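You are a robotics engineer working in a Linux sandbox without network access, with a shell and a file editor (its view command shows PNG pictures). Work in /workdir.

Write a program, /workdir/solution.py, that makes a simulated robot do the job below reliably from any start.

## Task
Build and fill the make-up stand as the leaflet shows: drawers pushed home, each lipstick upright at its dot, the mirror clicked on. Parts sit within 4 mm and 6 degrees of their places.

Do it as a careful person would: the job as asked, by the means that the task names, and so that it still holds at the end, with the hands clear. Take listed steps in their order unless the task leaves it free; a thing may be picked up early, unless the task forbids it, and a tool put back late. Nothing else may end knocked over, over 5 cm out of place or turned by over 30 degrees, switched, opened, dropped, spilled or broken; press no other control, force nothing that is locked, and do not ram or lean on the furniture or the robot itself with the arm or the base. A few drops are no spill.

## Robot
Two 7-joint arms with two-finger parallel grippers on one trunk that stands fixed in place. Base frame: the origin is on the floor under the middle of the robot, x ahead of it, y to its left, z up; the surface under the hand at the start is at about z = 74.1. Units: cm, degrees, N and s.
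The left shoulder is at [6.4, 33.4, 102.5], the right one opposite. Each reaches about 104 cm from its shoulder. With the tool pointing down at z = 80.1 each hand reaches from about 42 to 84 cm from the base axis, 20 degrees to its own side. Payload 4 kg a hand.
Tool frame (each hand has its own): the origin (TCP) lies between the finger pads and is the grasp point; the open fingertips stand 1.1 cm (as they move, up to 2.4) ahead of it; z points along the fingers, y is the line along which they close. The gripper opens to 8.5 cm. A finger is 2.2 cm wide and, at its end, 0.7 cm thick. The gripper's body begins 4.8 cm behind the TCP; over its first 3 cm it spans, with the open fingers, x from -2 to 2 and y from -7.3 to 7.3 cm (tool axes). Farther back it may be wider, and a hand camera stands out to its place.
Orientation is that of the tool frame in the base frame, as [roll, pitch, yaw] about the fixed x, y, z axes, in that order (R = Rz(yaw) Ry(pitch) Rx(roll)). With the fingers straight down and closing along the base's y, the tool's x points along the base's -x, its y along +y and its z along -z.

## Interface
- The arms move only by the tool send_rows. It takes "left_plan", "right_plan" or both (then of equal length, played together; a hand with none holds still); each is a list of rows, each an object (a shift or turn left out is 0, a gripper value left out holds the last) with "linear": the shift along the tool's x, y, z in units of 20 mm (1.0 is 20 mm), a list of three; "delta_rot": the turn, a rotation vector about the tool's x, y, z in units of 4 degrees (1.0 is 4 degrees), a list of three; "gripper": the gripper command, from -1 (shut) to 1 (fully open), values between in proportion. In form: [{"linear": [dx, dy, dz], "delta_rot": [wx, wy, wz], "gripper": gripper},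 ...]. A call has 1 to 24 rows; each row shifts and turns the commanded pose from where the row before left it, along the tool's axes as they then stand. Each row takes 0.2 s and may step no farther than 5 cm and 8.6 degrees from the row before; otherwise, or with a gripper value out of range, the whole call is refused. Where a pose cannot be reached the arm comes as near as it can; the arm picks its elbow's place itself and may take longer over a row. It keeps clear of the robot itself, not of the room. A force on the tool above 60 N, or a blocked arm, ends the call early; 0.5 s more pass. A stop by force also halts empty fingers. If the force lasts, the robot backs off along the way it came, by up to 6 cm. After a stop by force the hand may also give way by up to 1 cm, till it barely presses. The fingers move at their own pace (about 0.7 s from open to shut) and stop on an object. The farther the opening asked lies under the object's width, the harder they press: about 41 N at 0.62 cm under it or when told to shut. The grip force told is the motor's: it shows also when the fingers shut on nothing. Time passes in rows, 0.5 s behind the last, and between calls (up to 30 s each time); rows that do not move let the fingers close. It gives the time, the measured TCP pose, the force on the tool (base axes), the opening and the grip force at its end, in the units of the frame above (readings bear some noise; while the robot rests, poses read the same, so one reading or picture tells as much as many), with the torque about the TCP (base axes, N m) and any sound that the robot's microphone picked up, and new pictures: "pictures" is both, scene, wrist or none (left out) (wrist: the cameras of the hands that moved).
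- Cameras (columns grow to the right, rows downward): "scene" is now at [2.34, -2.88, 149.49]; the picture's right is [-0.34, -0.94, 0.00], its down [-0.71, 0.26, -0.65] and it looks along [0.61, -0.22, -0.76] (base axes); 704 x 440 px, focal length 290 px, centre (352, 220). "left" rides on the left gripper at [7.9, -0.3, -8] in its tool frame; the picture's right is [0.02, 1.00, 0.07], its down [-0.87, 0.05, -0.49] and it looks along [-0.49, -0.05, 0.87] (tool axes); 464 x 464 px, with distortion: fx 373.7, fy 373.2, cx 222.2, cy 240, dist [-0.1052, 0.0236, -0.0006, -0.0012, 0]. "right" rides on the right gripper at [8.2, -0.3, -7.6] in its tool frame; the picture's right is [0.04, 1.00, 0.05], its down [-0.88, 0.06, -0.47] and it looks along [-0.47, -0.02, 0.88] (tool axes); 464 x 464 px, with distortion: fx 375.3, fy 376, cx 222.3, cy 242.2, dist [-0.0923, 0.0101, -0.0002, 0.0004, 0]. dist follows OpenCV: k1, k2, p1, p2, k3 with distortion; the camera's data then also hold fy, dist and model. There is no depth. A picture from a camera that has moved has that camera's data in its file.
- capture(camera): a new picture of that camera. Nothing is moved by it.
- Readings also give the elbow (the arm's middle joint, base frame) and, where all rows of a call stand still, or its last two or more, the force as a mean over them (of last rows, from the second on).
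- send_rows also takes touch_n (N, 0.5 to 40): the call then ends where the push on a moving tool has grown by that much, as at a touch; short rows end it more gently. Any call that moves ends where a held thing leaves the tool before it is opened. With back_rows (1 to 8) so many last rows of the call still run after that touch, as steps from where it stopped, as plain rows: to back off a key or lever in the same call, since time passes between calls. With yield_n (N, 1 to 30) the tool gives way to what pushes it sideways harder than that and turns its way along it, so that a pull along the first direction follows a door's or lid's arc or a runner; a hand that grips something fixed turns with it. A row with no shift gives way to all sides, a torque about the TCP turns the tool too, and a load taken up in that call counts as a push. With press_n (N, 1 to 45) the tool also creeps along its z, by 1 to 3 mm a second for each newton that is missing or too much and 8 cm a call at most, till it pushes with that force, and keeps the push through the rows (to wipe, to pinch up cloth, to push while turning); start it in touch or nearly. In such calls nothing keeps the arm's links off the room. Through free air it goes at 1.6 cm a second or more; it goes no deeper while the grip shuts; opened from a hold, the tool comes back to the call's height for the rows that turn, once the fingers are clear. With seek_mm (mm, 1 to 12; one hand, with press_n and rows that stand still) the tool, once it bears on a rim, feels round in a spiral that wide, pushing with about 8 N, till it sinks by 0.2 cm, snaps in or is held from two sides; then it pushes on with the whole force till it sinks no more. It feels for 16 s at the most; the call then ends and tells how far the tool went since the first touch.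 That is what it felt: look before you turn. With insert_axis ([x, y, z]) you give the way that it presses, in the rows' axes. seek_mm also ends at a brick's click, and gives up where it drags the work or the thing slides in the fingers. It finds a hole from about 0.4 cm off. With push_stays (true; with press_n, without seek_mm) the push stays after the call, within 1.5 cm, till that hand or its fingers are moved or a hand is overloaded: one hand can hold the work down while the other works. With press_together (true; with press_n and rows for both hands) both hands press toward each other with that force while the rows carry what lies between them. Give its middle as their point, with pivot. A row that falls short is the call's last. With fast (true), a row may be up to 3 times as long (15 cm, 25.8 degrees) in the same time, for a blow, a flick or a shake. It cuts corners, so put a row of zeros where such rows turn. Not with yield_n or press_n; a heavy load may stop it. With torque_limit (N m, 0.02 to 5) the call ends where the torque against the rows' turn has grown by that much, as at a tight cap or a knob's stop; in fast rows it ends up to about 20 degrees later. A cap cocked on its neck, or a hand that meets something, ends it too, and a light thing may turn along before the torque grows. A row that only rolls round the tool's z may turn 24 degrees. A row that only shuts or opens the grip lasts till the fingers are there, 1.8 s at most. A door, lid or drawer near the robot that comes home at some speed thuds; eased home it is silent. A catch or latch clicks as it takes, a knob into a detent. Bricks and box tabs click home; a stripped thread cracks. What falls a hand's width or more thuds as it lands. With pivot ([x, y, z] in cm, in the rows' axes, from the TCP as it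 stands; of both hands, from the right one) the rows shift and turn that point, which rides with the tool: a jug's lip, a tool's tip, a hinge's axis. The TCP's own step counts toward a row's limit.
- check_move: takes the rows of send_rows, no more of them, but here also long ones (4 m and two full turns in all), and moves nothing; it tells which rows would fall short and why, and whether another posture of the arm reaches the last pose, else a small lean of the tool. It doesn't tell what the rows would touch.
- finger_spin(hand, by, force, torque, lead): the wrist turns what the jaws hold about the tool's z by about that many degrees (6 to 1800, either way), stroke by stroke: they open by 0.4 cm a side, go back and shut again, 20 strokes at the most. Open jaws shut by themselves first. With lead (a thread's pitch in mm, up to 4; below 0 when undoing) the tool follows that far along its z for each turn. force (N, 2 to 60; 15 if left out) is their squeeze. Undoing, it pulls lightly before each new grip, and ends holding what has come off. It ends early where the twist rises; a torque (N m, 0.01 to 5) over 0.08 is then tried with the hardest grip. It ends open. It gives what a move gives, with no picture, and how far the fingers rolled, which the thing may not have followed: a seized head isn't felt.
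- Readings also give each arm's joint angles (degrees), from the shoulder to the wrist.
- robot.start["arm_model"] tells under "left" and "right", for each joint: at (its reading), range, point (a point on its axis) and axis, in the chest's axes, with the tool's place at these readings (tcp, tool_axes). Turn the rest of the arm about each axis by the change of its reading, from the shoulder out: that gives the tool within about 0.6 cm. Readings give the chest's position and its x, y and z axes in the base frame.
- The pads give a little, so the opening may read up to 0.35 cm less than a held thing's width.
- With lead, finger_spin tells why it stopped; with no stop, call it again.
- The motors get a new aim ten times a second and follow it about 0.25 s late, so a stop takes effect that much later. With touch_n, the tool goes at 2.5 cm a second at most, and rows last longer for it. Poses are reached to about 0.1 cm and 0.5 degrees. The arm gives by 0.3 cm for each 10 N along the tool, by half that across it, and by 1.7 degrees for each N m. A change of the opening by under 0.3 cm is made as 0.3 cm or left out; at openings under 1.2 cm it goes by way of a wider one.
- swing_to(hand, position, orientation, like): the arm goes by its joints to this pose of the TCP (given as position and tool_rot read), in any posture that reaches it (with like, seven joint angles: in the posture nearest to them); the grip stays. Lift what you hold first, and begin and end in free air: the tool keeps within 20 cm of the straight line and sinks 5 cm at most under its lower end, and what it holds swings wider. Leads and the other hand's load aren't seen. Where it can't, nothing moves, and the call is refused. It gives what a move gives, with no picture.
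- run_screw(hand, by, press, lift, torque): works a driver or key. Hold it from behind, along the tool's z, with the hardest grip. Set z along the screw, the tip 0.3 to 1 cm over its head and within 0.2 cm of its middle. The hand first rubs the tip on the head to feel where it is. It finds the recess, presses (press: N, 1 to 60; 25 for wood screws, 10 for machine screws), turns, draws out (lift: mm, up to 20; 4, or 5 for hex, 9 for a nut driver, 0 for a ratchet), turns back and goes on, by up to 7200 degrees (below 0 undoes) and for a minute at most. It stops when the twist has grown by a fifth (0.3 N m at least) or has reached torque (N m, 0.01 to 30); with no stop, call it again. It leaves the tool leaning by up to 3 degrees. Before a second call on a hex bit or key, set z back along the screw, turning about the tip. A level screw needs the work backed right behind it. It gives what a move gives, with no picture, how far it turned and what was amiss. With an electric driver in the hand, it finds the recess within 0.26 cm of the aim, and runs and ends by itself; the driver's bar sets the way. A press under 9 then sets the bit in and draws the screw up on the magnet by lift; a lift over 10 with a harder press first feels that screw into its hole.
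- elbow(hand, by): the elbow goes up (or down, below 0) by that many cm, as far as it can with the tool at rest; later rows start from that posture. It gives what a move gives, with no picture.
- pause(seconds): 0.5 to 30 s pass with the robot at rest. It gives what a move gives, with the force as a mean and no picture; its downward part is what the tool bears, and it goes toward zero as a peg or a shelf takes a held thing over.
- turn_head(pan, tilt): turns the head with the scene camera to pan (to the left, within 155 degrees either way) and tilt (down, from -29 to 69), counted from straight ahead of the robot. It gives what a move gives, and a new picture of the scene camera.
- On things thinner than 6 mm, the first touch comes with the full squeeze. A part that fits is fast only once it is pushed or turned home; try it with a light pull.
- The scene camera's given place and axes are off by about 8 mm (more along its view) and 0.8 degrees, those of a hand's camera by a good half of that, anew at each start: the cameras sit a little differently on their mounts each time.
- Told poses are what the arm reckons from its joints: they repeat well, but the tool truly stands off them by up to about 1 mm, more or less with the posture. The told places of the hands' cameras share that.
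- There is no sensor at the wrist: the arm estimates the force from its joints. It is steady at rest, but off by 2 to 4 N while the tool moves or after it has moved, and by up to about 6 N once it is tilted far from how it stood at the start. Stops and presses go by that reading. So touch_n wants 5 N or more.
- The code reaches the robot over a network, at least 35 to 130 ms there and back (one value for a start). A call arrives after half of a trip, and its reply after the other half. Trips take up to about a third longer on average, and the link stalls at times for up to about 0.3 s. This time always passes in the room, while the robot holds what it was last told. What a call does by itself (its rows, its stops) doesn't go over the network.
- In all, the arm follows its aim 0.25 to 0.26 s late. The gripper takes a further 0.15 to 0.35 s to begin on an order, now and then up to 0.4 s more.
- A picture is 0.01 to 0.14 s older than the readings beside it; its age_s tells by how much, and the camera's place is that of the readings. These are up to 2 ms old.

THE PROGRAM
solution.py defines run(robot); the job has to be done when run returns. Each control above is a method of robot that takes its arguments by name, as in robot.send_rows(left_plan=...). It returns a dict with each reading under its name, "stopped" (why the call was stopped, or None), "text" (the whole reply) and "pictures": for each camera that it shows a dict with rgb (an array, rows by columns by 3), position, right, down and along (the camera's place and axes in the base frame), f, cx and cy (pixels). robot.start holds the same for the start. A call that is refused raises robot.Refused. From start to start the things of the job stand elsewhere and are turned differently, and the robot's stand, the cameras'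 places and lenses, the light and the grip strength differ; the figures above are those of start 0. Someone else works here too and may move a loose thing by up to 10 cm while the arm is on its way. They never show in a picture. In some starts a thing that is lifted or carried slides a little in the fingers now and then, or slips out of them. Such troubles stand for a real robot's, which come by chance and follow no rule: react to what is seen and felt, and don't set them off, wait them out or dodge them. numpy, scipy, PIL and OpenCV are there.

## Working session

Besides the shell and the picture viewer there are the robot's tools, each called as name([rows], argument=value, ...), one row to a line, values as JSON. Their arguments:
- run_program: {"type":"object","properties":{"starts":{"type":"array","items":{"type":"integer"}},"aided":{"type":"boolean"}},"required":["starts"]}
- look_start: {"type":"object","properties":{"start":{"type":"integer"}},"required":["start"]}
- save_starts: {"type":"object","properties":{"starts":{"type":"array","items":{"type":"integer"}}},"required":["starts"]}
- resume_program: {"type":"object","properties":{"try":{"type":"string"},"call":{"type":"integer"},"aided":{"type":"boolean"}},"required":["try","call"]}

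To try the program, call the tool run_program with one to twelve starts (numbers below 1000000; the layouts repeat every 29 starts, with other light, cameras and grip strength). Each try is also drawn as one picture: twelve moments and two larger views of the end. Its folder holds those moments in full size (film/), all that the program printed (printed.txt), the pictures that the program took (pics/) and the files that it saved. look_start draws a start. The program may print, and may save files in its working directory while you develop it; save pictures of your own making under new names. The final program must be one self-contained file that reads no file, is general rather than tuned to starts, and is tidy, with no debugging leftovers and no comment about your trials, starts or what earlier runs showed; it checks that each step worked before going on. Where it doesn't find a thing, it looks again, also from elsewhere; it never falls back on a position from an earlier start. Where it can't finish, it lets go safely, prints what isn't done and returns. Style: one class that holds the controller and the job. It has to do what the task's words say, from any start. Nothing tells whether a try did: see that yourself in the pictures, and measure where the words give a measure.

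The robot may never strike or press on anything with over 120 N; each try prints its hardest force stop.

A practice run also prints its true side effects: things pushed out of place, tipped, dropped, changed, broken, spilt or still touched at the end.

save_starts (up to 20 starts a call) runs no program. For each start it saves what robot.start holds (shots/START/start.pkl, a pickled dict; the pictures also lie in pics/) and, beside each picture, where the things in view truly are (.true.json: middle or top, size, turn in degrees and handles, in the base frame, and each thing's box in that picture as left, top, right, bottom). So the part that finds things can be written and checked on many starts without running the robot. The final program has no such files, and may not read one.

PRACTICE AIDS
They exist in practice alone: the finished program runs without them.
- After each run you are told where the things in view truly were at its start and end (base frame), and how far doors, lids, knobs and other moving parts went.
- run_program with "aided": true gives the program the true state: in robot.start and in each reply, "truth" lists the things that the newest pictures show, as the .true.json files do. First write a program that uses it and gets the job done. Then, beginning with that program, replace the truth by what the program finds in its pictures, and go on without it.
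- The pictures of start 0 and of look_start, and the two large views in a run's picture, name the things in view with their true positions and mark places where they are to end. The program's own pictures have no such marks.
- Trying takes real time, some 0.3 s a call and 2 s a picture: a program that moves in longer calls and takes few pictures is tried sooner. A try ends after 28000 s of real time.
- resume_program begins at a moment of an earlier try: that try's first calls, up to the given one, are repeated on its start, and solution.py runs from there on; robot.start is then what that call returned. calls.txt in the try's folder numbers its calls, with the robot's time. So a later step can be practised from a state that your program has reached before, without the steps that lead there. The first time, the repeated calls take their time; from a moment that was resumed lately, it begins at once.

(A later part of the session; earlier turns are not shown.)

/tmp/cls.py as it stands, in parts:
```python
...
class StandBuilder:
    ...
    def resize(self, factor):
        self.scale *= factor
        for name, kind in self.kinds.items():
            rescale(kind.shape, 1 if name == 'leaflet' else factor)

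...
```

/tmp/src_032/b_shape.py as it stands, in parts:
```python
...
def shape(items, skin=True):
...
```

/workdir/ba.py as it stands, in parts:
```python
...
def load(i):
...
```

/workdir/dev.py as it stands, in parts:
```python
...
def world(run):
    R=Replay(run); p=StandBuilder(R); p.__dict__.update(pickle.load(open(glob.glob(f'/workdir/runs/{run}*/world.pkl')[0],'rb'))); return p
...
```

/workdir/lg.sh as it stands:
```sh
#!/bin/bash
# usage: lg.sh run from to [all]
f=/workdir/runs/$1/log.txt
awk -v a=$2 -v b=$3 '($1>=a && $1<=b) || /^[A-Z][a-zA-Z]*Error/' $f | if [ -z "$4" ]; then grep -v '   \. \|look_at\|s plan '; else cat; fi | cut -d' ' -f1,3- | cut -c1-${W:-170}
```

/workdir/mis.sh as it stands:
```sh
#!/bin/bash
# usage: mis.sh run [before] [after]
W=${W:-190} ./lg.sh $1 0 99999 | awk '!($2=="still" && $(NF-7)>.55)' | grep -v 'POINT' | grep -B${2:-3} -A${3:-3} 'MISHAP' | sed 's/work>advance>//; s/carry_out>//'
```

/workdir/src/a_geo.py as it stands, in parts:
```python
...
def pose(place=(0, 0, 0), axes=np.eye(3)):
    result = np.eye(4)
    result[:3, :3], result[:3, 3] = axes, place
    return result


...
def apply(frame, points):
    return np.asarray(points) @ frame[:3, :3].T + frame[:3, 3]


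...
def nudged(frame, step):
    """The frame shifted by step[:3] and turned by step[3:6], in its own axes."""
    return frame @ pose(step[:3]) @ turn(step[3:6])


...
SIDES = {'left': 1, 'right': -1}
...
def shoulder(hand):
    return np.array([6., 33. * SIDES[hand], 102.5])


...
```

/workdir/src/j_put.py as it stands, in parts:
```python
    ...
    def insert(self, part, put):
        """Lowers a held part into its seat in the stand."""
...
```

run_program(starts=[28,29,31,32,35,39,44,53])

```text
start 28: the program ran to its end; ended at 1388 s after 902 calls; force stops 0; side effects: none; picture: runs/038_start28/film.png
truly, at the start (base frame, cm): make-up stand base middle [49.0, 12.6, 75.5], turned -154.0 degrees; upright panel middle [57.7, 55.8, 78.7], turned 117.0 degrees; upright panel middle [58.5, 53.6, 78.7], turned 120.0 degrees; upright panel middle [61.2, 49.1, 78.7], turned 117.0 degrees; white back panel middle [55.9, 59.2, 78.3], turned -153.0 degrees; pink drawer middle [43.8, 26.3, 77.4], turned 111.0 degrees; pink drawer middle [68.6, 29.9, 77.4], turned -102.0 degrees; top deck middle [84.1, -2.9, 76.5], turned -113.0 degrees; ruby lipstick middle [66.7, -13.5, 78.2], turned 18.0 degrees; rose lipstick middle [54.7, -30.4, 78.2], turned 101.0 degrees; coral lipstick middle [59.8, -15.3, 78.2], turned -146.0 degrees; plum lipstick middle [63.2, -18.3, 78.2], turned -5.0 degrees; cocoa lipstick middle [58.0, -43.2, 78.2], turned -93.0 degrees; onyx lipstick middle [62.6, -3.9, 78.2], turned -34.0 degrees; black powder brush middle [49.1, -1.3, 81.5], turned -49.0 degrees; teal shadow brush middle [49.3, -5.6, 80.8], turned 149.0 degrees
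truly, at the end (base frame, cm): make-up stand base middle [49.0, 12.5, 75.5], turned -155.0 degrees; upright panel middle [59.2, 17.1, 78.9], turned 25.0 degrees; upright panel middle [49.1, 12.4, 78.9], turned 26.0 degrees; upright panel middle [38.9, 7.6, 78.9], turned 26.0 degrees; pink drawer middle [53.8, 15.5, 78.7], turned -155.0 degrees; pink drawer middle [43.7, 10.8, 78.7], turned -155.0 degrees; top deck middle [49.3, 12.0, 83.4], turned -155.0 degrees; ruby lipstick middle [56.9, 15.9, 86.3], turned 44.0 degrees; rose lipstick middle [53.8, 14.4, 86.3], turned 112.0 degrees; coral lipstick middle [50.7, 13.0, 86.3], turned -121.0 degrees; plum lipstick middle [47.6, 11.6, 86.3], turned 50.0 degrees; cocoa lipstick middle [44.5, 10.2, 86.3], turned -24.0 degrees; onyx lipstick middle [41.4, 8.6, 86.3], turned -97.0 degrees; black powder brush middle [59.8, 11.9, 88.8], turned -73.0 degrees; teal shadow brush middle [56.0, 10.2, 88.1], turned 114.0 degrees; teal shadow brush middle [46.4, 5.6, 88.1], turned 59.0 degrees
Mishap: the drawer is not where it was.
Mishap: the onyx lipstick has slipped out of the fingers.
Mishap: the post has slipped out of the fingers.
The stand is built and filled.
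calls 902 real 1385

start 29: the program ran to its end; ended at 1157 s after 766 calls; force stops 0; side effects: none; picture: runs/038_start29/film.png
truly, at the start (base frame, cm): make-up stand base middle [65.2, -16.6, 74.8], turned 159.0 degrees; upright panel middle [72.3, 28.7, 78.0], turned 129.0 degrees; upright panel middle [75.9, 25.0, 78.0], turned 129.0 degrees; upright panel middle [78.3, 22.0, 78.0], turned 129.0 degrees; white back panel middle [71.1, 31.0, 77.6], turned -141.0 degrees; pink drawer middle [50.4, 5.2, 76.7], turned -121.0 degrees; pink drawer middle [72.1, 2.2, 76.7], turned -85.0 degrees; top deck middle [69.4, -50.0, 75.9], turned -76.0 degrees; ruby lipstick middle [36.5, -54.4, 77.5], turned 29.0 degrees; rose lipstick middle [53.4, -45.1, 77.5], turned 79.0 degrees; coral lipstick middle [61.9, -28.7, 77.5], turned 40.0 degrees; plum lipstick middle [49.6, -62.4, 77.5], turned -172.0 degrees; cocoa lipstick middle [45.1, -27.3, 77.5], turned -4.0 degrees; onyx lipstick middle [41.9, -23.6, 77.5], turned -83.0 degrees; black powder brush middle [44.7, -36.0, 80.9], turned 147.0 degrees; teal shadow brush middle [44.5, -40.4, 80.1], turned 172.0 degrees
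truly, at the end (base frame, cm): make-up stand base middle [53.4, -13.9, 74.8], turned -172.0 degrees; upright panel middle [53.4, -14.0, 78.2], turned -171.0 degrees; upright panel middle [42.2, -15.7, 78.2], turned 9.0 degrees; upright panel middle [64.6, -12.4, 78.2], turned 8.0 degrees; pink drawer middle [47.6, -14.1, 78.1], turned -172.0 degrees; pink drawer middle [59.0, -12.4, 78.1], turned -172.0 degrees; top deck middle [53.4, -14.5, 82.8], turned -172.0 degrees; ruby lipstick middle [61.9, -13.0, 85.7], turned 83.0 degrees; rose lipstick middle [58.6, -13.5, 85.7], turned 72.0 degrees; coral lipstick middle [68.1, -24.4, 75.0], turned 84.0 degrees; plum lipstick middle [51.7, -14.4, 85.7], turned -120.0 degrees; cocoa lipstick middle [48.2, -14.9, 85.7], turned 63.0 degrees; onyx lipstick middle [44.8, -15.5, 85.7], turned -100.0 degrees; black powder brush middle [44.7, -36.0, 80.9], turned 147.0 degrees; teal shadow brush middle [44.5, -40.4, 80.1], turned 172.0 degrees; teal shadow brush middle [44.0, -55.2, 80.1], turned -44.0 degrees
Mishap: the post is nowhere to be seen.
Mishap: the onyx lipstick has slipped out of the fingers.
Mishap: no hand can bring the coral lipstick to its place.
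Mishap: no hand can bring the coral lipstick to its place.
Mishap: no hand can bring the coral lipstick to its place.
Mishap: no hand can bring the coral lipstick to its place.
Not done: coral lipstick, 6 more.
calls 766 real 1124

start 31: the program ran to its end; ended at 685 s after 397 calls; force stops 0; side effects: none; picture: runs/038_start31/film.png
truly, at the start (base frame, cm): make-up stand base middle [64.9, 18.9, 74.8], turned -78.0 degrees; upright panel middle [58.9, 63.1, 78.1], turned 136.0 degrees; upright panel middle [63.3, 59.7, 78.1], turned 135.0 degrees; upright panel middle [65.5, 58.9, 78.1], turned 136.0 degrees; white back panel middle [57.7, 65.2, 77.7], turned -135.0 degrees; pink drawer middle [45.2, 29.3, 76.8], turned -168.0 degrees; pink drawer middle [66.6, 42.2, 76.8], turned 101.0 degrees; top deck middle [85.3, -8.7, 75.9], turned -178.0 degrees; ruby lipstick middle [61.4, -8.5, 77.7], turned -128.0 degrees; rose lipstick middle [57.6, -25.6, 77.7], turned 74.0 degrees; coral lipstick middle [70.4, -21.4, 77.7], turned 24.0 degrees; plum lipstick middle [66.2, 3.3, 77.7], turned -41.0 degrees; cocoa lipstick middle [63.3, -15.7, 77.7], turned -98.0 degrees; onyx lipstick middle [65.4, -7.2, 77.7], turned -97.0 degrees; black powder brush middle [48.5, -0.1, 81.1], turned 77.0 degrees; teal shadow brush middle [49.3, -4.4, 80.3], turned -79.0 degrees
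truly, at the end (base frame, cm): make-up stand base middle [62.1, 18.9, 74.8], turned -92.0 degrees; upright panel middle [62.6, 30.5, 78.3], turned 88.0 degrees; upright panel middle [61.8, 7.3, 78.3], turned 89.0 degrees; white back panel middle [68.6, 18.6, 77.9], turned -92.0 degrees; pink drawer middle [61.2, 13.2, 78.2], turned -92.0 degrees; pink drawer middle [61.6, 24.7, 78.2], turned -92.0 degrees; top deck middle [62.6, 18.9, 83.0], turned -92.0 degrees; ruby lipstick middle [62.7, 27.7, 86.0], turned -128.0 degrees; rose lipstick middle [57.6, -25.6, 77.7], turned 74.0 degrees; coral lipstick middle [70.4, -21.4, 77.7], turned 24.0 degrees; plum lipstick middle [60.0, -2.0, 77.7], turned -41.0 degrees; cocoa lipstick middle [63.3, -15.7, 77.7], turned -98.0 degrees; onyx lipstick middle [62.0, 10.0, 86.0], turned -39.0 degrees; black powder brush middle [48.5, -0.1, 81.1], turned 77.0 degrees; teal shadow brush middle [49.3, -4.4, 80.3], turned -79.0 degrees; teal shadow brush middle [50.9, -13.1, 80.3], turned 103.0 degrees
Mishap: there is no free way for the arm.
Mishap: there is no free way for the arm.
Mishap: there is no free way for the arm.
Mishap: there is no free way for the arm.
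Not done: rose lipstick, 9 more.
calls 397 real 754

start 32: the program ran to its end; ended at 993 s after 662 calls; force stops 0; side effects: none; picture: runs/038_start32/film.png
truly, at the start (base frame, cm): make-up stand base middle [72.0, -0.1, 74.8], turned -87.0 degrees; upright panel middle [75.0, 46.1, 78.0], turned 78.0 degrees; upright panel middle [74.2, 42.3, 78.0], turned 78.0 degrees; upright panel middle [73.3, 38.6, 78.0], turned 78.0 degrees; white back panel middle [75.8, 49.8, 77.6], turned 168.0 degrees; pink drawer middle [53.3, 7.8, 76.7], turned -66.0 degrees; pink drawer middle [71.8, 25.8, 76.7], turned -13.0 degrees; top deck middle [74.5, -37.0, 75.9], turned 76.0 degrees; ruby lipstick middle [56.8, -6.8, 77.5], turned -132.0 degrees; rose lipstick middle [63.1, -18.2, 77.5], turned -139.0 degrees; coral lipstick middle [63.8, -32.9, 77.5], turned 57.0 degrees; plum lipstick middle [62.1, -44.4, 77.5], turned 23.0 degrees; cocoa lipstick middle [56.8, -16.6, 77.5], turned -79.0 degrees; onyx lipstick middle [60.2, -30.4, 77.5], turned -50.0 degrees; black powder brush middle [51.6, -12.1, 80.9], turned -61.0 degrees; teal shadow brush middle [49.0, -31.1, 80.1], turned -165.0 degrees
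truly, at the end (base frame, cm): make-up stand base middle [57.3, 6.0, 74.8], turned -100.0 degrees; upright panel middle [55.3, -5.1, 78.2], turned 80.0 degrees; upright panel middle [57.4, 6.0, 78.2], turned 80.0 degrees; upright panel middle [59.4, 17.1, 78.2], turned 79.0 degrees; white back panel middle [63.5, 4.9, 77.7], turned -100.0 degrees; pink drawer middle [57.6, 11.6, 78.1], turned -100.0 degrees; pink drawer middle [55.6, 0.6, 78.1], turned -100.0 degrees; top deck middle [57.7, 5.9, 82.7], turned -100.0 degrees; ruby lipstick middle [59.0, 14.4, 85.7], turned -171.0 degrees; rose lipstick middle [58.3, 11.0, 85.7], turned -119.0 degrees; coral lipstick middle [57.8, 7.7, 85.7], turned 11.0 degrees; plum lipstick middle [82.6, -48.1, 75.0], turned -30.0 degrees; cocoa lipstick middle [56.4, 0.8, 85.7], turned 1.0 degrees; onyx lipstick middle [55.8, -2.5, 85.7], turned -30.0 degrees; black powder brush middle [51.6, -12.1, 80.9], turned -61.0 degrees; teal shadow brush middle [49.0, -31.1, 80.1], turned -165.0 degrees
Mishap: the plum lipstick has slipped out of the fingers.
Mishap: no hand can bring the plum lipstick to its place.
Mishap: no hand can bring the plum lipstick to its place.
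Mishap: no hand can bring the plum lipstick to its place.
Mishap: no hand can bring the plum lipstick to its place.
Not done: plum lipstick, 6 more.
calls 662 real 998

start 35: the program ran to its end; ended at 615 s after 383 calls; force stops 0; side effects: none; picture: runs/038_start35/film.png
truly, at the start (base frame, cm): make-up stand base middle [70.1, 14.7, 74.7], turned 104.0 degrees; upright panel middle [57.5, 60.6, 78.1], turned 100.0 degrees; upright panel middle [58.1, 56.7, 78.1], turned 100.0 degrees; upright panel middle [58.8, 52.8, 78.1], turned -80.0 degrees; white back panel middle [55.3, 65.7, 77.7], turned -172.0 degrees; pink drawer middle [48.6, 30.5, 76.7], turned -77.0 degrees; pink drawer middle [66.5, 38.1, 76.7], turned -56.0 degrees; top deck middle [88.4, -17.0, 75.8], turned 153.0 degrees; ruby lipstick middle [65.0, -27.3, 77.6], turned 71.0 degrees; rose lipstick middle [63.6, -17.6, 77.6], turned 42.0 degrees; coral lipstick middle [75.0, -1.9, 77.6], turned -17.0 degrees; plum lipstick middle [69.2, -4.6, 77.6], turned -105.0 degrees; cocoa lipstick middle [60.3, -0.4, 77.6], turned 167.0 degrees; onyx lipstick middle [65.0, -9.6, 77.6], turned -68.0 degrees; black powder brush middle [54.1, -3.5, 81.1], turned -117.0 degrees; teal shadow brush middle [55.3, -7.8, 80.3], turned -36.0 degrees
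truly, at the end (base frame, cm): make-up stand base middle [54.9, 14.5, 74.7], turned -152.0 degrees; upright panel middle [61.0, 49.5, 75.9], turned 102.0 degrees; upright panel middle [55.0, 14.4, 78.3], turned -151.0 degrees; upright panel middle [65.4, 20.0, 78.3], turned 28.0 degrees; white back panel middle [54.8, 70.4, 74.3], turned -170.0 degrees; pink drawer middle [90.4, 13.0, 76.7], turned 14.0 degrees; pink drawer middle [68.7, 35.2, 76.7], turned 34.0 degrees; top deck middle [88.4, -17.0, 75.8], turned 153.0 degrees; ruby lipstick middle [65.0, -27.3, 77.6], turned 71.0 degrees; rose lipstick middle [63.6, -17.6, 77.6], turned 42.0 degrees; coral lipstick middle [75.0, -1.9, 77.6], turned -17.0 degrees; plum lipstick middle [69.2, -4.6, 77.6], turned -105.0 degrees; cocoa lipstick middle [60.3, -0.4, 77.6], turned 167.0 degrees; onyx lipstick middle [65.0, -9.6, 77.6], turned -68.0 degrees; black powder brush middle [54.1, -3.5, 81.1], turned -117.0 degrees; teal shadow brush middle [55.3, -7.8, 80.3], turned -36.0 degrees
Mishap: the upright has slipped out of the fingers.
Mishap: the upright is not where it was.
Mishap: the fingers met something on their way to the upright.
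Mishap: the fingers met something on their way to the upright.
Mishap: no hand can bring the upright to its place.
Not done: upright, 16 more.
calls 383 real 622

start 39: the program ran to its end; ended at 1204 s after 840 calls; force stops 0; side effects: mu brush on the floor; picture: runs/038_start39/film.png
truly, at the start (base frame, cm): make-up stand base middle [56.7, -22.3, 75.5], turned -174.0 degrees; upright panel middle [69.9, 20.1, 78.8], turned 79.0 degrees; upright panel middle [69.9, 15.9, 78.8], turned 77.0 degrees; upright panel middle [68.4, 10.7, 78.8], turned 79.0 degrees; white back panel middle [70.7, 23.9, 78.0], turned 169.0 degrees; pink drawer middle [50.5, -0.4, 77.5], turned -47.0 degrees; pink drawer middle [68.9, -4.3, 77.5], turned -85.0 degrees; top deck middle [77.1, -53.7, 76.6], turned 96.0 degrees; ruby lipstick middle [58.5, -54.7, 78.3], turned -99.0 degrees; rose lipstick middle [61.1, -37.3, 78.3], turned 75.0 degrees; coral lipstick middle [71.7, -34.2, 78.3], turned 169.0 degrees; plum lipstick middle [39.1, -67.9, 78.3], turned -66.0 degrees; cocoa lipstick middle [45.9, -63.7, 78.3], turned -172.0 degrees; onyx lipstick middle [59.5, -45.2, 78.3], turned -160.0 degrees; black powder brush middle [47.7, -36.5, 81.7], turned 42.0 degrees; teal shadow brush middle [42.4, -48.3, 80.9], turned -76.0 degrees
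truly, at the end (base frame, cm): make-up stand base middle [56.7, -22.3, 75.5], turned -173.0 degrees; upright panel middle [45.5, -23.8, 79.0], turned 7.0 degrees; white back panel middle [57.5, -28.6, 78.5], turned -173.0 degrees; pink drawer middle [51.0, -22.3, 78.8], turned -173.0 degrees; pink drawer middle [62.3, -21.0, 78.8], turned -173.0 degrees; top deck middle [56.8, -22.8, 83.6], turned -173.0 degrees; ruby lipstick middle [65.4, -21.5, 86.5], turned -61.0 degrees; rose lipstick middle [62.0, -21.8, 86.5], turned 127.0 degrees; coral lipstick middle [58.6, -22.3, 86.5], turned 176.0 degrees; plum lipstick middle [55.1, -22.7, 86.5], turned 1.0 degrees; cocoa lipstick middle [51.7, -23.2, 86.5], turned -3.0 degrees; onyx lipstick middle [48.2, -23.5, 86.5], turned -138.0 degrees; black powder brush middle [96.4, 7.6, 1.9], turned -45.0 degrees; teal shadow brush middle [62.7, -26.8, 88.3], turned -84.0 degrees; teal shadow brush middle [52.1, -28.1, 88.3], turned -143.0 degrees; black powder brush middle [44.1, -44.5, 81.7], turned -60.0 degrees
Mishap: the deck has slipped out of the fingers.
Mishap: the cocoa lipstick has slipped out of the fingers.
Mishap: the left arm cannot get there.
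Mishap: stopped in row 2 (left hand): the arm was blocked (hand on something outside).
Mishap: the left arm cannot get there.
Mishap: the left arm cannot get there.
Not done: powder brush, 3 more.
calls 750 real 1281

start 44: the program ran to its end; ended at 1418 s after 868 calls; force stops 0; side effects: none; picture: runs/038_start44/film.png
truly, at the start (base frame, cm): make-up stand base middle [64.8, -19.9, 74.3], turned -21.0 degrees; upright panel middle [78.5, 17.1, 77.5], turned 31.0 degrees; upright panel middle [75.3, 15.2, 77.5], turned 31.0 degrees; upright panel middle [72.1, 13.3, 77.5], turned 31.0 degrees; white back panel middle [81.5, 16.7, 77.1], turned 120.0 degrees; pink drawer middle [56.2, -0.9, 76.3], turned -115.0 degrees; pink drawer middle [83.1, -3.0, 76.3], turned -134.0 degrees; top deck middle [72.5, -59.1, 75.4], turned -85.0 degrees; ruby lipstick middle [53.3, -34.2, 77.0], turned 24.0 degrees; rose lipstick middle [52.9, -53.2, 77.0], turned 93.0 degrees; coral lipstick middle [60.6, -55.4, 77.0], turned 49.0 degrees; plum lipstick middle [51.4, -56.3, 77.0], turned -59.0 degrees; cocoa lipstick middle [49.0, -39.3, 77.0], turned -14.0 degrees; onyx lipstick middle [67.5, -40.2, 77.0], turned -20.0 degrees; black powder brush middle [41.1, -40.6, 80.3], turned -59.0 degrees; teal shadow brush middle [37.8, -58.9, 79.6], turned -154.0 degrees
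truly, at the end (base frame, cm): make-up stand base middle [58.9, -7.8, 74.3], turned -80.0 degrees; upright panel middle [61.0, -18.6, 77.7], turned 100.0 degrees; upright panel middle [59.1, -7.8, 77.7], turned 100.0 degrees; upright panel middle [57.2, 3.0, 77.7], turned -80.0 degrees; white back panel middle [65.0, -6.8, 77.3], turned 100.0 degrees; pink drawer middle [57.3, -2.6, 77.6], turned -80.0 degrees; pink drawer middle [59.1, -13.4, 77.6], turned -80.0 degrees; top deck middle [59.4, -7.7, 82.1], turned -80.0 degrees; ruby lipstick middle [57.8, 0.4, 84.9], turned 64.0 degrees; rose lipstick middle [58.3, -2.8, 84.9], turned 133.0 degrees; coral lipstick middle [58.9, -6.2, 84.9], turned 89.0 degrees; plum lipstick middle [59.4, -9.4, 84.9], turned -20.0 degrees; cocoa lipstick middle [60.0, -12.8, 84.9], turned 11.0 degrees; onyx lipstick middle [60.6, -16.0, 84.9], turned -70.0 degrees; black powder brush middle [62.2, 2.2, 87.4], turned -64.0 degrees; teal shadow brush middle [63.0, -1.9, 86.7], turned -45.0 degrees
Mishap: the fingers met something on their way to the deck.
Mishap: the drawer has slipped out of the fingers.
Mishap: stopped in row 10 (right hand): the held thing left the tool.
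Mishap: the mirror has slipped out of the fingers.
The stand is built and filled.
calls 868 real 1485

start 53: the program ran to its end; ended at 1852 s after 1222 calls; force stops 0; side effects: mu mirror on the floor; picture: runs/038_start53/film.png
truly, at the start (base frame, cm): make-up stand base middle [54.5, 14.9, 74.1], turned -175.0 degrees; upright panel middle [58.2, 58.5, 77.2], turned 120.0 degrees; upright panel middle [62.2, 54.8, 77.2], turned 123.0 degrees; upright panel middle [64.2, 51.7, 77.2], turned 123.0 degrees; white back panel middle [58.2, 61.1, 76.8], turned -147.0 degrees; pink drawer middle [46.1, 31.0, 76.0], turned -102.0 degrees; pink drawer middle [62.6, 33.0, 76.0], turned -72.0 degrees; top deck middle [78.7, -13.7, 75.1], turned 91.0 degrees; ruby lipstick middle [62.8, -33.6, 76.7], turned 159.0 degrees; rose lipstick middle [60.8, -3.3, 76.7], turned -72.0 degrees; coral lipstick middle [66.8, -28.5, 76.7], turned -25.0 degrees; plum lipstick middle [53.8, -3.8, 76.7], turned -46.0 degrees; cocoa lipstick middle [62.5, -16.6, 76.7], turned 137.0 degrees; onyx lipstick middle [60.6, -21.5, 76.7], turned 111.0 degrees; black powder brush middle [45.3, -3.6, 80.0], turned 77.0 degrees; teal shadow brush middle [45.8, -7.7, 79.2], turned -153.0 degrees
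truly, at the end (base frame, cm): make-up stand base middle [54.5, 14.8, 74.1], turned -175.0 degrees; upright panel middle [43.6, 13.8, 77.4], turned 6.0 degrees; top deck middle [54.5, 14.4, 81.8], turned -175.0 degrees; ruby lipstick middle [62.8, 15.5, 84.6], turned -106.0 degrees; rose lipstick middle [59.5, 15.2, 84.6], turned -51.0 degrees; coral lipstick middle [56.1, 14.9, 84.6], turned 11.0 degrees; plum lipstick middle [52.8, 14.6, 84.6], turned -71.0 degrees; cocoa lipstick middle [49.6, 14.2, 84.6], turned 156.0 degrees; onyx lipstick middle [46.2, 13.9, 84.6], turned 146.0 degrees; black powder brush middle [45.8, 9.2, 87.1], turned 128.0 degrees; teal shadow brush middle [60.1, 10.5, 86.4], turned -162.0 degrees; teal shadow brush middle [49.8, 9.6, 86.4], turned 50.0 degrees; black powder brush middle [64.1, 10.8, 87.1], turned -136.0 degrees; gold mirror stem middle [55.0, 10.1, 84.7], turned -175.0 degrees; round mirror middle [43.0, 52.3, 0.1], turned 146.0 degrees; mirror rest middle [39.9, 43.1, 74.3], turned -82.0 degrees
Mishap: the fingers met something on their way to the upright.
Mishap: stopped in row 1 (left hand): the held thing left the tool.
Mishap: stopped in row 10 (left hand): the held thing left the tool.
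Mishap: stopped in row 1 (left hand): the held thing left the tool.
Mishap: stopped in row 3 (left hand): the held thing left the tool.
Mishap: stopped in row 5 (left hand): the held thing left the tool.
Mishap: no hand can bring the mirror to its place.
Mishap: the mirror is nowhere to be seen.
Mishap: the mirror is nowhere to be seen.
Not done: mirror.
calls 1222 real 1728
```

```bash
cd /workdir && echo '{}' > drops.txt; grep -n MISHAP runs/038_start{31,39,53,44}/log.txt | cut -c1-210; W=250 ./mis.sh 038_start31 6 4 | head -16
```

```text
runs/038_start31/log.txt:408:375 709s MISHAP there is no free way for the arm work>advance>carry_out>insert>travel>park>plan_travel
runs/038_start31/log.txt:413:376 715s MISHAP there is no free way for the arm take_stock>park>plan_travel
runs/038_start31/log.txt:418:377 720s MISHAP there is no free way for the arm take_stock>park>plan_travel
runs/038_start31/log.txt:423:378 726s MISHAP there is no free way for the arm take_stock>park>plan_travel
runs/038_start39/log.txt:214:188 379s MISHAP the deck has slipped out of the fingers work>advance>carry_out>fetch>lift>check_held
runs/038_start39/log.txt:412:379 682s MISHAP the cocoa lipstick has slipped out of the fingers work>advance>carry_out>fetch>lift>check_held
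runs/038_start39/log.txt:739:654 1103s MISHAP the left arm cannot get there work>advance>carry_out>insert>travel
runs/038_start39/log.txt:743:655 1104s MISHAP stopped in row 2 (left hand): the arm was blocked (hand on something outside) take_stock>park>play
runs/038_start39/log.txt:825:701 1190s MISHAP the left arm cannot get there work>advance>carry_out>insert>travel
runs/038_start39/log.txt:906:744 1263s MISHAP the left arm cannot get there take_stock>lay_down>set_down>travel
runs/038_start53/log.txt:161:145 292s MISHAP the fingers met something on their way to the upright work>advance>carry_out>fetch>grasp
runs/038_start53/log.txt:244:214 377s MISHAP stopped in row 1 (left hand): the held thing left the tool work>advance>carry_out>fetch>lift>log_drop>move>play
runs/038_start53/log.txt:307:268 446s MISHAP stopped in row 10 (left hand): the held thing left the tool work>advance>carry_out>insert>travel>play
runs/038_start53/log.txt:367:315 499s MISHAP stopped in row 1 (left hand): the held thing left the tool work>advance>carry_out>fetch>grasp>set_opening>play
runs/038_start53/log.txt:576:525 788s MISHAP stopped in row 3 (left hand): the held thing left the tool work>advance>carry_out>slide_in>travel>play
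runs/038_start53/log.txt:998:920 1387s MISHAP stopped in row 5 (left hand): the held thing left the tool work>advance>carry_out>insert>travel>play
runs/038_start53/log.txt:1071:996 1471s MISHAP no hand can bring the mirror to its place work>advance>plan_step
runs/038_start53/log.txt:1170:1105 1596s MISHAP the mirror is nowhere to be seen take_stock>find_again>find
runs/038_start53/log.txt:1269:1218 1724s MISHAP the mirror is nowhere to be seen take_stock>find_again>find
runs/038_start44/log.txt:224:200 416s MISHAP the fingers met something on their way to the deck work>advance>carry_out>fetch>grasp
runs/038_start44/log.txt:333:289 532s MISHAP the drawer has slipped out of the fingers work>advance>carry_out>fetch>lift>check_held
runs/038_start44/log.txt:783:704 1291s MISHAP stopped in row 10 (right hand): the held thing left the tool work>advance>carry_out>insert>travel>play
runs/038_start44/log.txt:869:783 1392s MISHAP the mirror has slipped out of the fingers work>advance>carry_out>fetch>lift>check_held
366 PLACED ruby lipstick [-0.04 0.05 0.09 0.04 0.27 0]
366 CHOSEN plum lipstick left [0 0 5.3] 0 1.98 4.20 left [0 0 5.3] 0 0.14 4.20 meet None cost 2.12
370 measure plum lipstick 0.63 [0.02 -0.06 0 0.1 0 0]
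374 travel fault right 7.30 ease 14.29 [-16 12 0 71 0 98 16] 28 32 [50.41 21.81 88.78 108.3 -36.3 109.4] [44 -44 108 180 0 0]
375 RAISE right [74 55 13 108 142 55 -126] [50.41 21.81 88.78 108.3 -36.3 109.4]
375 travel fault right 53.80 ease 16.15 [72 43 0 122 134 64 -116] 2 33 [50.41 21.81 88.78 108.3 -36.3 109.4] [56.47 -65.19 157.74 15.9 -50.8 100.3]
375 MISHAP there is no free way for the arm insert>travel>park>plan_travel
375 travel fault right 7.30 ease 14.29 [-16 12 0 71 0 98 16] 28 32 [50.41 21.81 88.78 108.3 -36.3 109.4] [44 -44 108 180 0 0]
376 RAISE right [74 55 13 108 142 55 -126] [50.41 21.81 88.78 108.3 -36.3 109.4]
376 travel fault right 53.80 ease 16.15 [72 43 0 122 134 64 -116] 2 33 [50.41 21.81 88.78 108.3 -36.3 109.4] [56.47 -65.19 157.74 15.9 -50.8 100.3]
376 MISHAP there is no free way for the arm take_stock>park>plan_travel
376 travel fault right 7.30 ease 14.29 [-16 12 0 71 0 98 16] 28 32 [50.41 21.81 88.78 108.3 -36.3 109.4] [44 -44 108 180 0 0]
377 RAISE right [74 55 13 108 142 55 -126] [50.41 21.81 88.78 108.3 -36.3 109.4]
377 travel fault right 53.80 ease 16.15 [72 43 0 122 134 64 -116] 2 33 [50.41 21.81 88.78 108.3 -36.3 109.4] [56.47 -65.19 157.74 15.9 -50.8 100.3]
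377 MISHAP there is no free way for the arm take_stock>park>plan_travel
377 travel fault right 7.30 ease 14.29 [-16 12 0 71 0 98 16] 28 32 [50.41 21.81 88.78 108.3 -36.3 109.4] [44 -44 108 180 0 0]
```

```bash
cd /workdir && cat jt.py tape.py; python - <<'E'
import pickle
def tape(run):
    f=open(f'runs/{run}/tape.pkl','rb')
    while True:
        try: yield pickle.load(f)
        except EOFError: return
for run,calls in (('038_start31',(375,)),('038_start39',range(648,657))):
    for i,(n,kw,r) in enumerate(tape(run)):
        if i in calls: print(run,i,n,{k:(len(v) if isinstance(v,list) else v) for k,v in kw.items()}, r['text'][:600] if n=='check_move' else (r.get('left_joint angles'),r.get('stopped')))
E
W=250 ./lg.sh 038_start39 636 657 all | grep -v "plan powder"
```

```text
import sys
from dev import *
def T_(r,h): return pose(r[h+'_position'],Rotation.from_euler('xyz',r[h+'_tool_rot'],degrees=True).as_matrix())
run,h=sys.argv[1:3]; a,b=map(int,sys.argv[3:5])
for i,(n,kw,r) in enumerate(tape(run)):
    if a<=i<=b and h+'_position' in r and (i==0 or len(kw.get(h+'_plan',''))>5 or kw.get('hand')==h):
        q=np.array(r[h+'_joint angles']); t=T_(r,h); up=arm_links(h,t[None])[0][0]
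        log(i,n[:5],t[:3,3].round(),q.round(),'model',posture(h,[t])[0].round(),'elb',(np.array(r[h+'_elbow'])-shoulder(h)).round(),up.round())
import pickle,sys,glob
def tape(run):
    f=open(f'/workdir/runs/{run}/tape.pkl','rb'); out=[]
    while True:
        try: out.append(pickle.load(f))
        except Exception: return out
if __name__=='__main__':
    T=tape(sys.argv[1]); a,b=int(sys.argv[2]),int(sys.argv[3]); h=sys.argv[4]
    for i,(n,kw,r) in enumerate(T):
        if a<=i<=b and n!='capture':
            print(i,n,{k:(len(v) if 'plan' in k else v) for k,v in kw.items()},r['time_s'],r[h+'_position'],r[h+'_tool_rot'],r[h+'_joint angles'],r.get('stopped'))
            if len(sys.argv)>5: print(r['text'])
038_start31 375 check_move {'right_plan': 16} right hand would fall short: row 4, 5, 6, 7, 8, 9, 10, 11, 12, 13, 14, 15, 16 (row 4: the arm would meet the other arm; short by 6.0 cm and 5.0 degrees; another posture of the arm reaches the last pose)
038_start39 648 send_rows {'left_plan': 4, 'touch_n': 9} ([65.5, 69.7, -18.8, 44.4, -117.2, -57.4, 94.1], None)
038_start39 649 send_rows {'left_plan': 2} ([65.5, 69.6, -18.8, 44.5, -117.2, -57.4, 94.2], None)
038_start39 650 send_rows {'left_plan': 24} ([64.3, 67.3, -19.2, 47.8, -116.8, -54.9, 96.1], None)
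038_start39 651 send_rows {'left_plan': 24} ([64.3, 66.4, -19.1, 47.5, -117.8, -55.6, 97.3], None)
038_start39 652 send_rows {'left_plan': 10} ([65.8, 66.0, -18.2, 42.4, -121.3, -60.8, 99.3], None)
038_start39 653 send_rows {'left_plan': 24} ([4.4, 22.7, -10.0, 70.7, -136.5, -64.0, 107.1], None)
038_start39 654 send_rows {'left_plan': 8} ([-16.0, 10.7, -2.5, 87.9, -139.4, -55.4, 103.8], None)
038_start39 655 send_rows {'left_plan': 2} ([-17.7, 11.0, -2.7, 86.5, -143.4, -56.7, 103.6], 'stopped in row 2 (left hand): the arm was blocked (hand on something outside); the commanded pose is now the measured one')
038_start39 656 send_rows {'left_plan': 2} ([-17.9, 11.6, -2.7, 86.9, -143.6, -56.8, 103.6], None)
636    . r 7 [62.8 -26.73 97.72] err [0.07 -0.15 -0.08] 0.61 F [0.3 0.2 -1.2] open 3.60  
637 look_at left 20.75
638 measure shadow brush 0.79 [0.02 -0.06 0.16 -0.38 -0.23 0] deck 0.75 [-0.01 0 0.03 0.04 -0.02 -0.04] [0.02 0.01 0.07 0 -0.01 -0.01]
638 PLACED shadow brush [-0.03 0.04 0.04 0.16 0.27 0]
638 POINT 16
638 CHOSEN powder brush left [0 0 6] -40 7.10 2.60 left [0 0 6] -40 4.69 3.60 meet None cost 11.79
639    . l 2 [48 -13.99 99.23] err [-0.01 -0.15 -0.04] 0.23 F [2.3 -0.2 1] open 2.61  
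641    . r 14 [43.87 -64.33 108.02] err [-0.13 -0.02 0.02] 0.42 F [0.4 0.3 0.8] open 3.60  
644    . l 39 [42.67 -35.3 87.47] err [0.07 -0.16 -0.01] 0.41 F [1.8 0.1 1.4] open 2.61  
644 ELBOW left [57 72 -59 51 -83 -79 87] [75 60 0 53 44 53 -82]
646 measure powder brush 0.60 [-0.08 -0.02 0 -0.02 -0.02 0]
647    . l 5 [44.32 -35.79 85.29] err [0.06 -0.18 -0.04] 0.40 F [0.9 1 2.1] open 2.61  
648    . l 4 [46.91 -36.46 82.08] err [0.04 -0.16 -0.03] 0.40 F [1.6 0 2.4] open 2.61 {'touch_n': 9} 
649    . l 2 [46.92 -36.45 82.11] err [0.05 -0.15 0] 0.40 F [1.3 -0.2 2.1] open 1.23  
652    . l 58 [46.93 -36.45 87.36] err [0.06 -0.15 -0.05] 0.37 F [2.4 0.9 0.9] open 1.23  
652 TANGLED left [65.8 66 -18.2 42.4 -121.3 -60.8 99.3] [47.13 -28.46 93.93 -179.9 -40.3 -8]
652 RAISE left [66 66 -18 42 -121 -61 99] [46.87 -36.3 87.41 -179.8 -39.9 -15.1]
654    . l 32 [53.95 61.56 117.28] err [0.48 -2.43 -0.03] 1.96 F [4.9 -30.9 1.5] open 1.23  
654 SWING left [-16 11 -2 88 -139 -55 104]
654 SWING left [-16 11 -2 88 -139 -55 104]
654 SWING left [-16 11 -2 88 -139 -55 104]
654 SWING left [-16 11 -2 88 -139 -55 104]
654 SWING left [-16 11 -2 88 -139 -55 104]
654 SWING left [-16 11 -2 88 -139 -55 104]
654 SWING left [-16 11 -2 88 -139 -55 104]
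654 SWING left [-16 11 -2 88 -139 -55 104]
654 SWING left [-16 11 -2 88 -139 -55 104]
654 SWING left [-16 11 -2 88 -139 -55 104]
654 SWING left [-16 11 -2 88 -139 -55 104]
654 SWING left [-16 11 -2 88 -139 -55 104]
654 SWING left [-16 11 -2 88 -139 -55 104]
654 SWING left [-16 11 -2 88 -139 -55 104]
654 SWING left [-16 11 -2 88 -139 -55 104]
654 MISHAP the left arm cannot get there work>advance>carry_out>insert>travel
654 POINT mishap
654 RAISE left [-16 11 -2 88 -139 -55 104] [53.95 61.56 117.28 168.5 -43.8 78.6]
655    . l 2 [53.39 61.73 116.83] err [0.08 -2.03 -0.19] 4.10 F [-1.8 -4 3] open 1.23  stopped in row 2 (left hand): the arm was blocked (hand on something outside)
655 MISHAP stopped in row 2 (left hand): the arm was blocked (hand on something outside) take_stock>park>play
655 POINT mishap
655 RAISE left [-18 11 -3 86 -143 -57 104] [53.39 61.73 116.83 166 -40.2 83.3]
656    . l 2 [53.23 61.8 115.88] err [0.29 -0.56 0.18] 0.68 F [-1.4 -12.2 6.4] open 1.23  
656 SWING left [-18 12 -3 87 -144 -57 104]
656 SWING left [-18 12 -3 87 -144 -57 104]
656 SWING left [-18 12 -3 87 -144 -57 104]
656 SWING left [-18 12 -3 87 -144 -57 104]
656 SWING left [-18 12 -3 87 -144 -57 104]
656 SWING left [-18 12 -3 87 -144 -57 104]
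656 SWING left [-18 12 -3 87 -144 -57 104]
656 SWING left [-18 12 -3 87 -144 -57 104]
656 SWING left [-18 12 -3 87 -144 -57 104]
656 SWING left [-18 12 -3 87 -144 -57 104]
656 SWING left [-18 12 -3 87 -144 -57 104]
656 SWING left [-18 12 -3 87 -144 -57 104]
656 SWING left [-18 12 -3 87 -144 -57 104]
656 SWING left [-18 12 -3 87 -144 -57 104]
656 SWING left [-18 12 -3 87 -144 -57 104]
657    . r 9 [66.02 -52.19 112.81] err [0.02 -0.19 -0.03] 0.40 F [0.9 -1.1 -3.4] open 8.49  
```

```bash
cd /workdir && ls runs/038_start39/film; python - <<'E'
import cv2,glob,numpy as np
f=sorted(glob.glob('runs/038_start39/film/*'))
ims=[cv2.imread(x) for x in f[-3:]]+[cv2.imread(sorted(glob.glob('runs/038_start39/pics/*scene*png'))[0])]
ims=[cv2.resize(i,(700,int(700*i.shape[0]/i.shape[1]))) for i in ims]
h=min(i.shape[0] for i in ims); ims=[i[:h] for i in ims]
cv2.imwrite('v/a.jpg',np.vstack([np.hstack(ims[:2]),np.hstack(ims[2:])]))
E
```

```text
00_0s.png
01_46s.png
02_97s.png
03_147s.png
04_214s.png
05_297s.png
06_373s.png
07_516s.png
08_711s.png
09_881s.png
10_1037s.png
11_1204s.png
```

View /workdir/v/a.jpg

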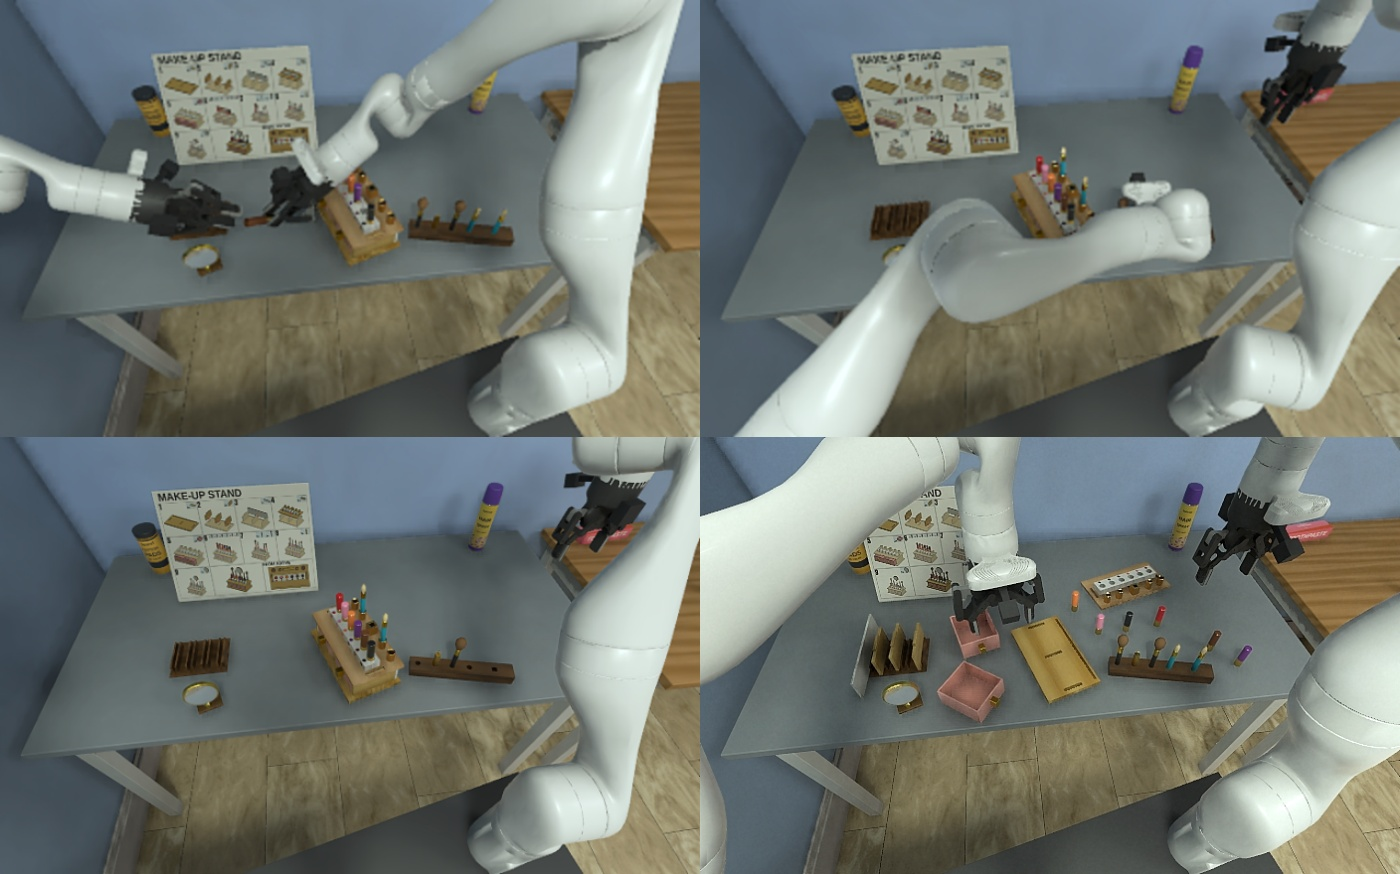

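```bash
cd /workdir && cat > /tmp/g.py <<'E'
import sys; sys.path.insert(0,'/workdir')
from dev import *
from scipy.spatial import ConvexHull
def T_(r,h): return pose(r[h+'_position'],Rotation.from_euler('xyz',r[h+'_tool_rot'],degrees=True).as_matrix())
for run in sys.argv[1:]:
    run=run.split('/')[-1]
    try: w=pickle.load(open(f'runs/{run}/world.pkl','rb'))
    except Exception: continue
    pts=np.vstack([apply(t.pose,t.shape.skin)[:,:2] for t in w['things']]+[w['holders'][:,:2]]+[[shoulder(h)[:2],w['parks'][h][:2,3]] for h in SIDES])
    eq=ConvexHull(pts).equations; out=[]
    f=open(f'runs/{run}/tape.pkl','rb'); prev=None; blocked=[]; i=-1
    while True:
        try: n,kw,r=pickle.load(f); i+=1
        except EOFError: break
        if n=='send_rows':
            for h in SIDES:
                t=T_(prev,h); m=(-99,)
                for row in kw.get(h+'_plan',[]):
                    t=nudged(t,np.r_[np.array(row['linear'])*2,np.array(row['delta_rot'])*4])
                    P=apply(t,[(0,0,0),(0,0,-31)]); d=(P[:,:2]@eq[:,:2].T+eq[:,2]).max(1); m=max(m,(round(d.max()),i,h[0]+'tw'[d.argmax()],*P[d.argmax()].round().astype(int).tolist()))
                out.append(m)
            if r['stopped'] and 'blocked' in r['stopped']: blocked.append(i)
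        if 'left_position' in r: prev=r
    out.sort(reverse=True); print(run,sum(o[0]>8 for o in out),*[' '.join(map(str,o))+' |' for o in out[:3]],blocked)
E
python /tmp/g.py runs/03[278]_*
```

```text
032_start10 6 13 256 lw 68 49 123 | 10 94 rw 26 -69 119 | 10 91 rw 26 -69 104 | []
032_start11 4 10 343 rt 66 -52 113 | 10 5 rt 66 -52 112 | 9 358 rt 51 -52 113 | []
032_start12 6 13 380 lw 60 52 121 | 13 361 lw 60 52 121 | 11 54 rw 46 -71 119 | []
032_start15 11 20 711 lw -14 -26 73 | 15 681 rw 32 -78 105 | 15 679 rw 32 -78 119 | []
032_start16 0 5 669 lw 44 49 128 | 4 578 lt 62 44 112 | 4 575 lt 66 44 112 | []
032_start5 2 10 5 rt 66 -52 112 | 9 20 rt 51 -52 112 | 6 23 rt 49 -49 112 | [170, 171]
032_start6 14 14 191 rt 66 -52 112 | 14 148 rt 66 -52 112 | 14 5 rt 66 -52 112 | []
032_start7 5 17 5 rt 66 -52 112 | 13 8 rt 66 -48 112 | 11 214 rw 63 -47 117 | []
037_start17 12 18 539 rw 37 -68 120 | 17 541 rw 37 -67 106 | 14 542 rw 37 -65 104 | []
037_start19 2 9 504 rw 33 -68 120 | 9 11 lt 66 44 112 | 7 14 lt 62 44 112 | []
037_start20 10 24 487 rw 48 -71 116 | 24 485 rw 48 -71 116 | 20 605 rw 33 -62 113 | []
037_start21 11 16 554 lw 43 67 113 | 16 538 lw 43 67 108 | 16 51 rw 60 -58 120 | []
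037_start22 4 10 125 lw 44 54 108 | 10 123 lw 43 54 101 | 10 119 lw 43 54 121 | []
037_start23 5 12 402 lw 48 56 108 | 12 381 lw 48 56 121 | 10 291 lw 46 53 110 | []
037_start25 4 16 5 rt 66 -52 112 | 14 1 rt 47 -57 112 | 13 8 rt 66 -48 112 | []
037_start27 6 12 5 rt 66 -52 112 | 11 353 lw 56 61 101 | 10 330 lw 56 61 116 | []
038_start28 20 27 399 lw 27 76 111 | 27 398 lw 27 76 124 | 22 410 lw 32 74 111 | []
038_start29 9 13 110 rt 88 -70 91 | 12 113 rt 88 -69 89 | 11 116 rt 90 -63 112 | []
038_start31 6 17 5 rt 66 -52 112 | 14 8 rt 66 -48 112 | 10 20 rt 51 -52 112 | []
038_start32 17 22 388 rw 48 -67 120 | 19 404 rw 51 -65 120 | 16 45 rw 50 -61 121 | []
038_start35 33 23 282 lw 45 87 106 | 22 280 lw 48 87 95 | 22 274 lw 48 87 95 | []
038_start39 22 22 655 lt 53 64 117 | 22 654 lt 53 64 117 | 22 414 rw 23 -83 124 | [655]
038_start44 13 19 639 rw 24 -78 111 | 15 641 rw 32 -77 105 | 13 241 rw 40 -78 120 | []
038_start53 56 21 969 lw 33 75 110 | 21 966 lw 33 75 113 | 18 1162 lw 55 81 107 | []
```

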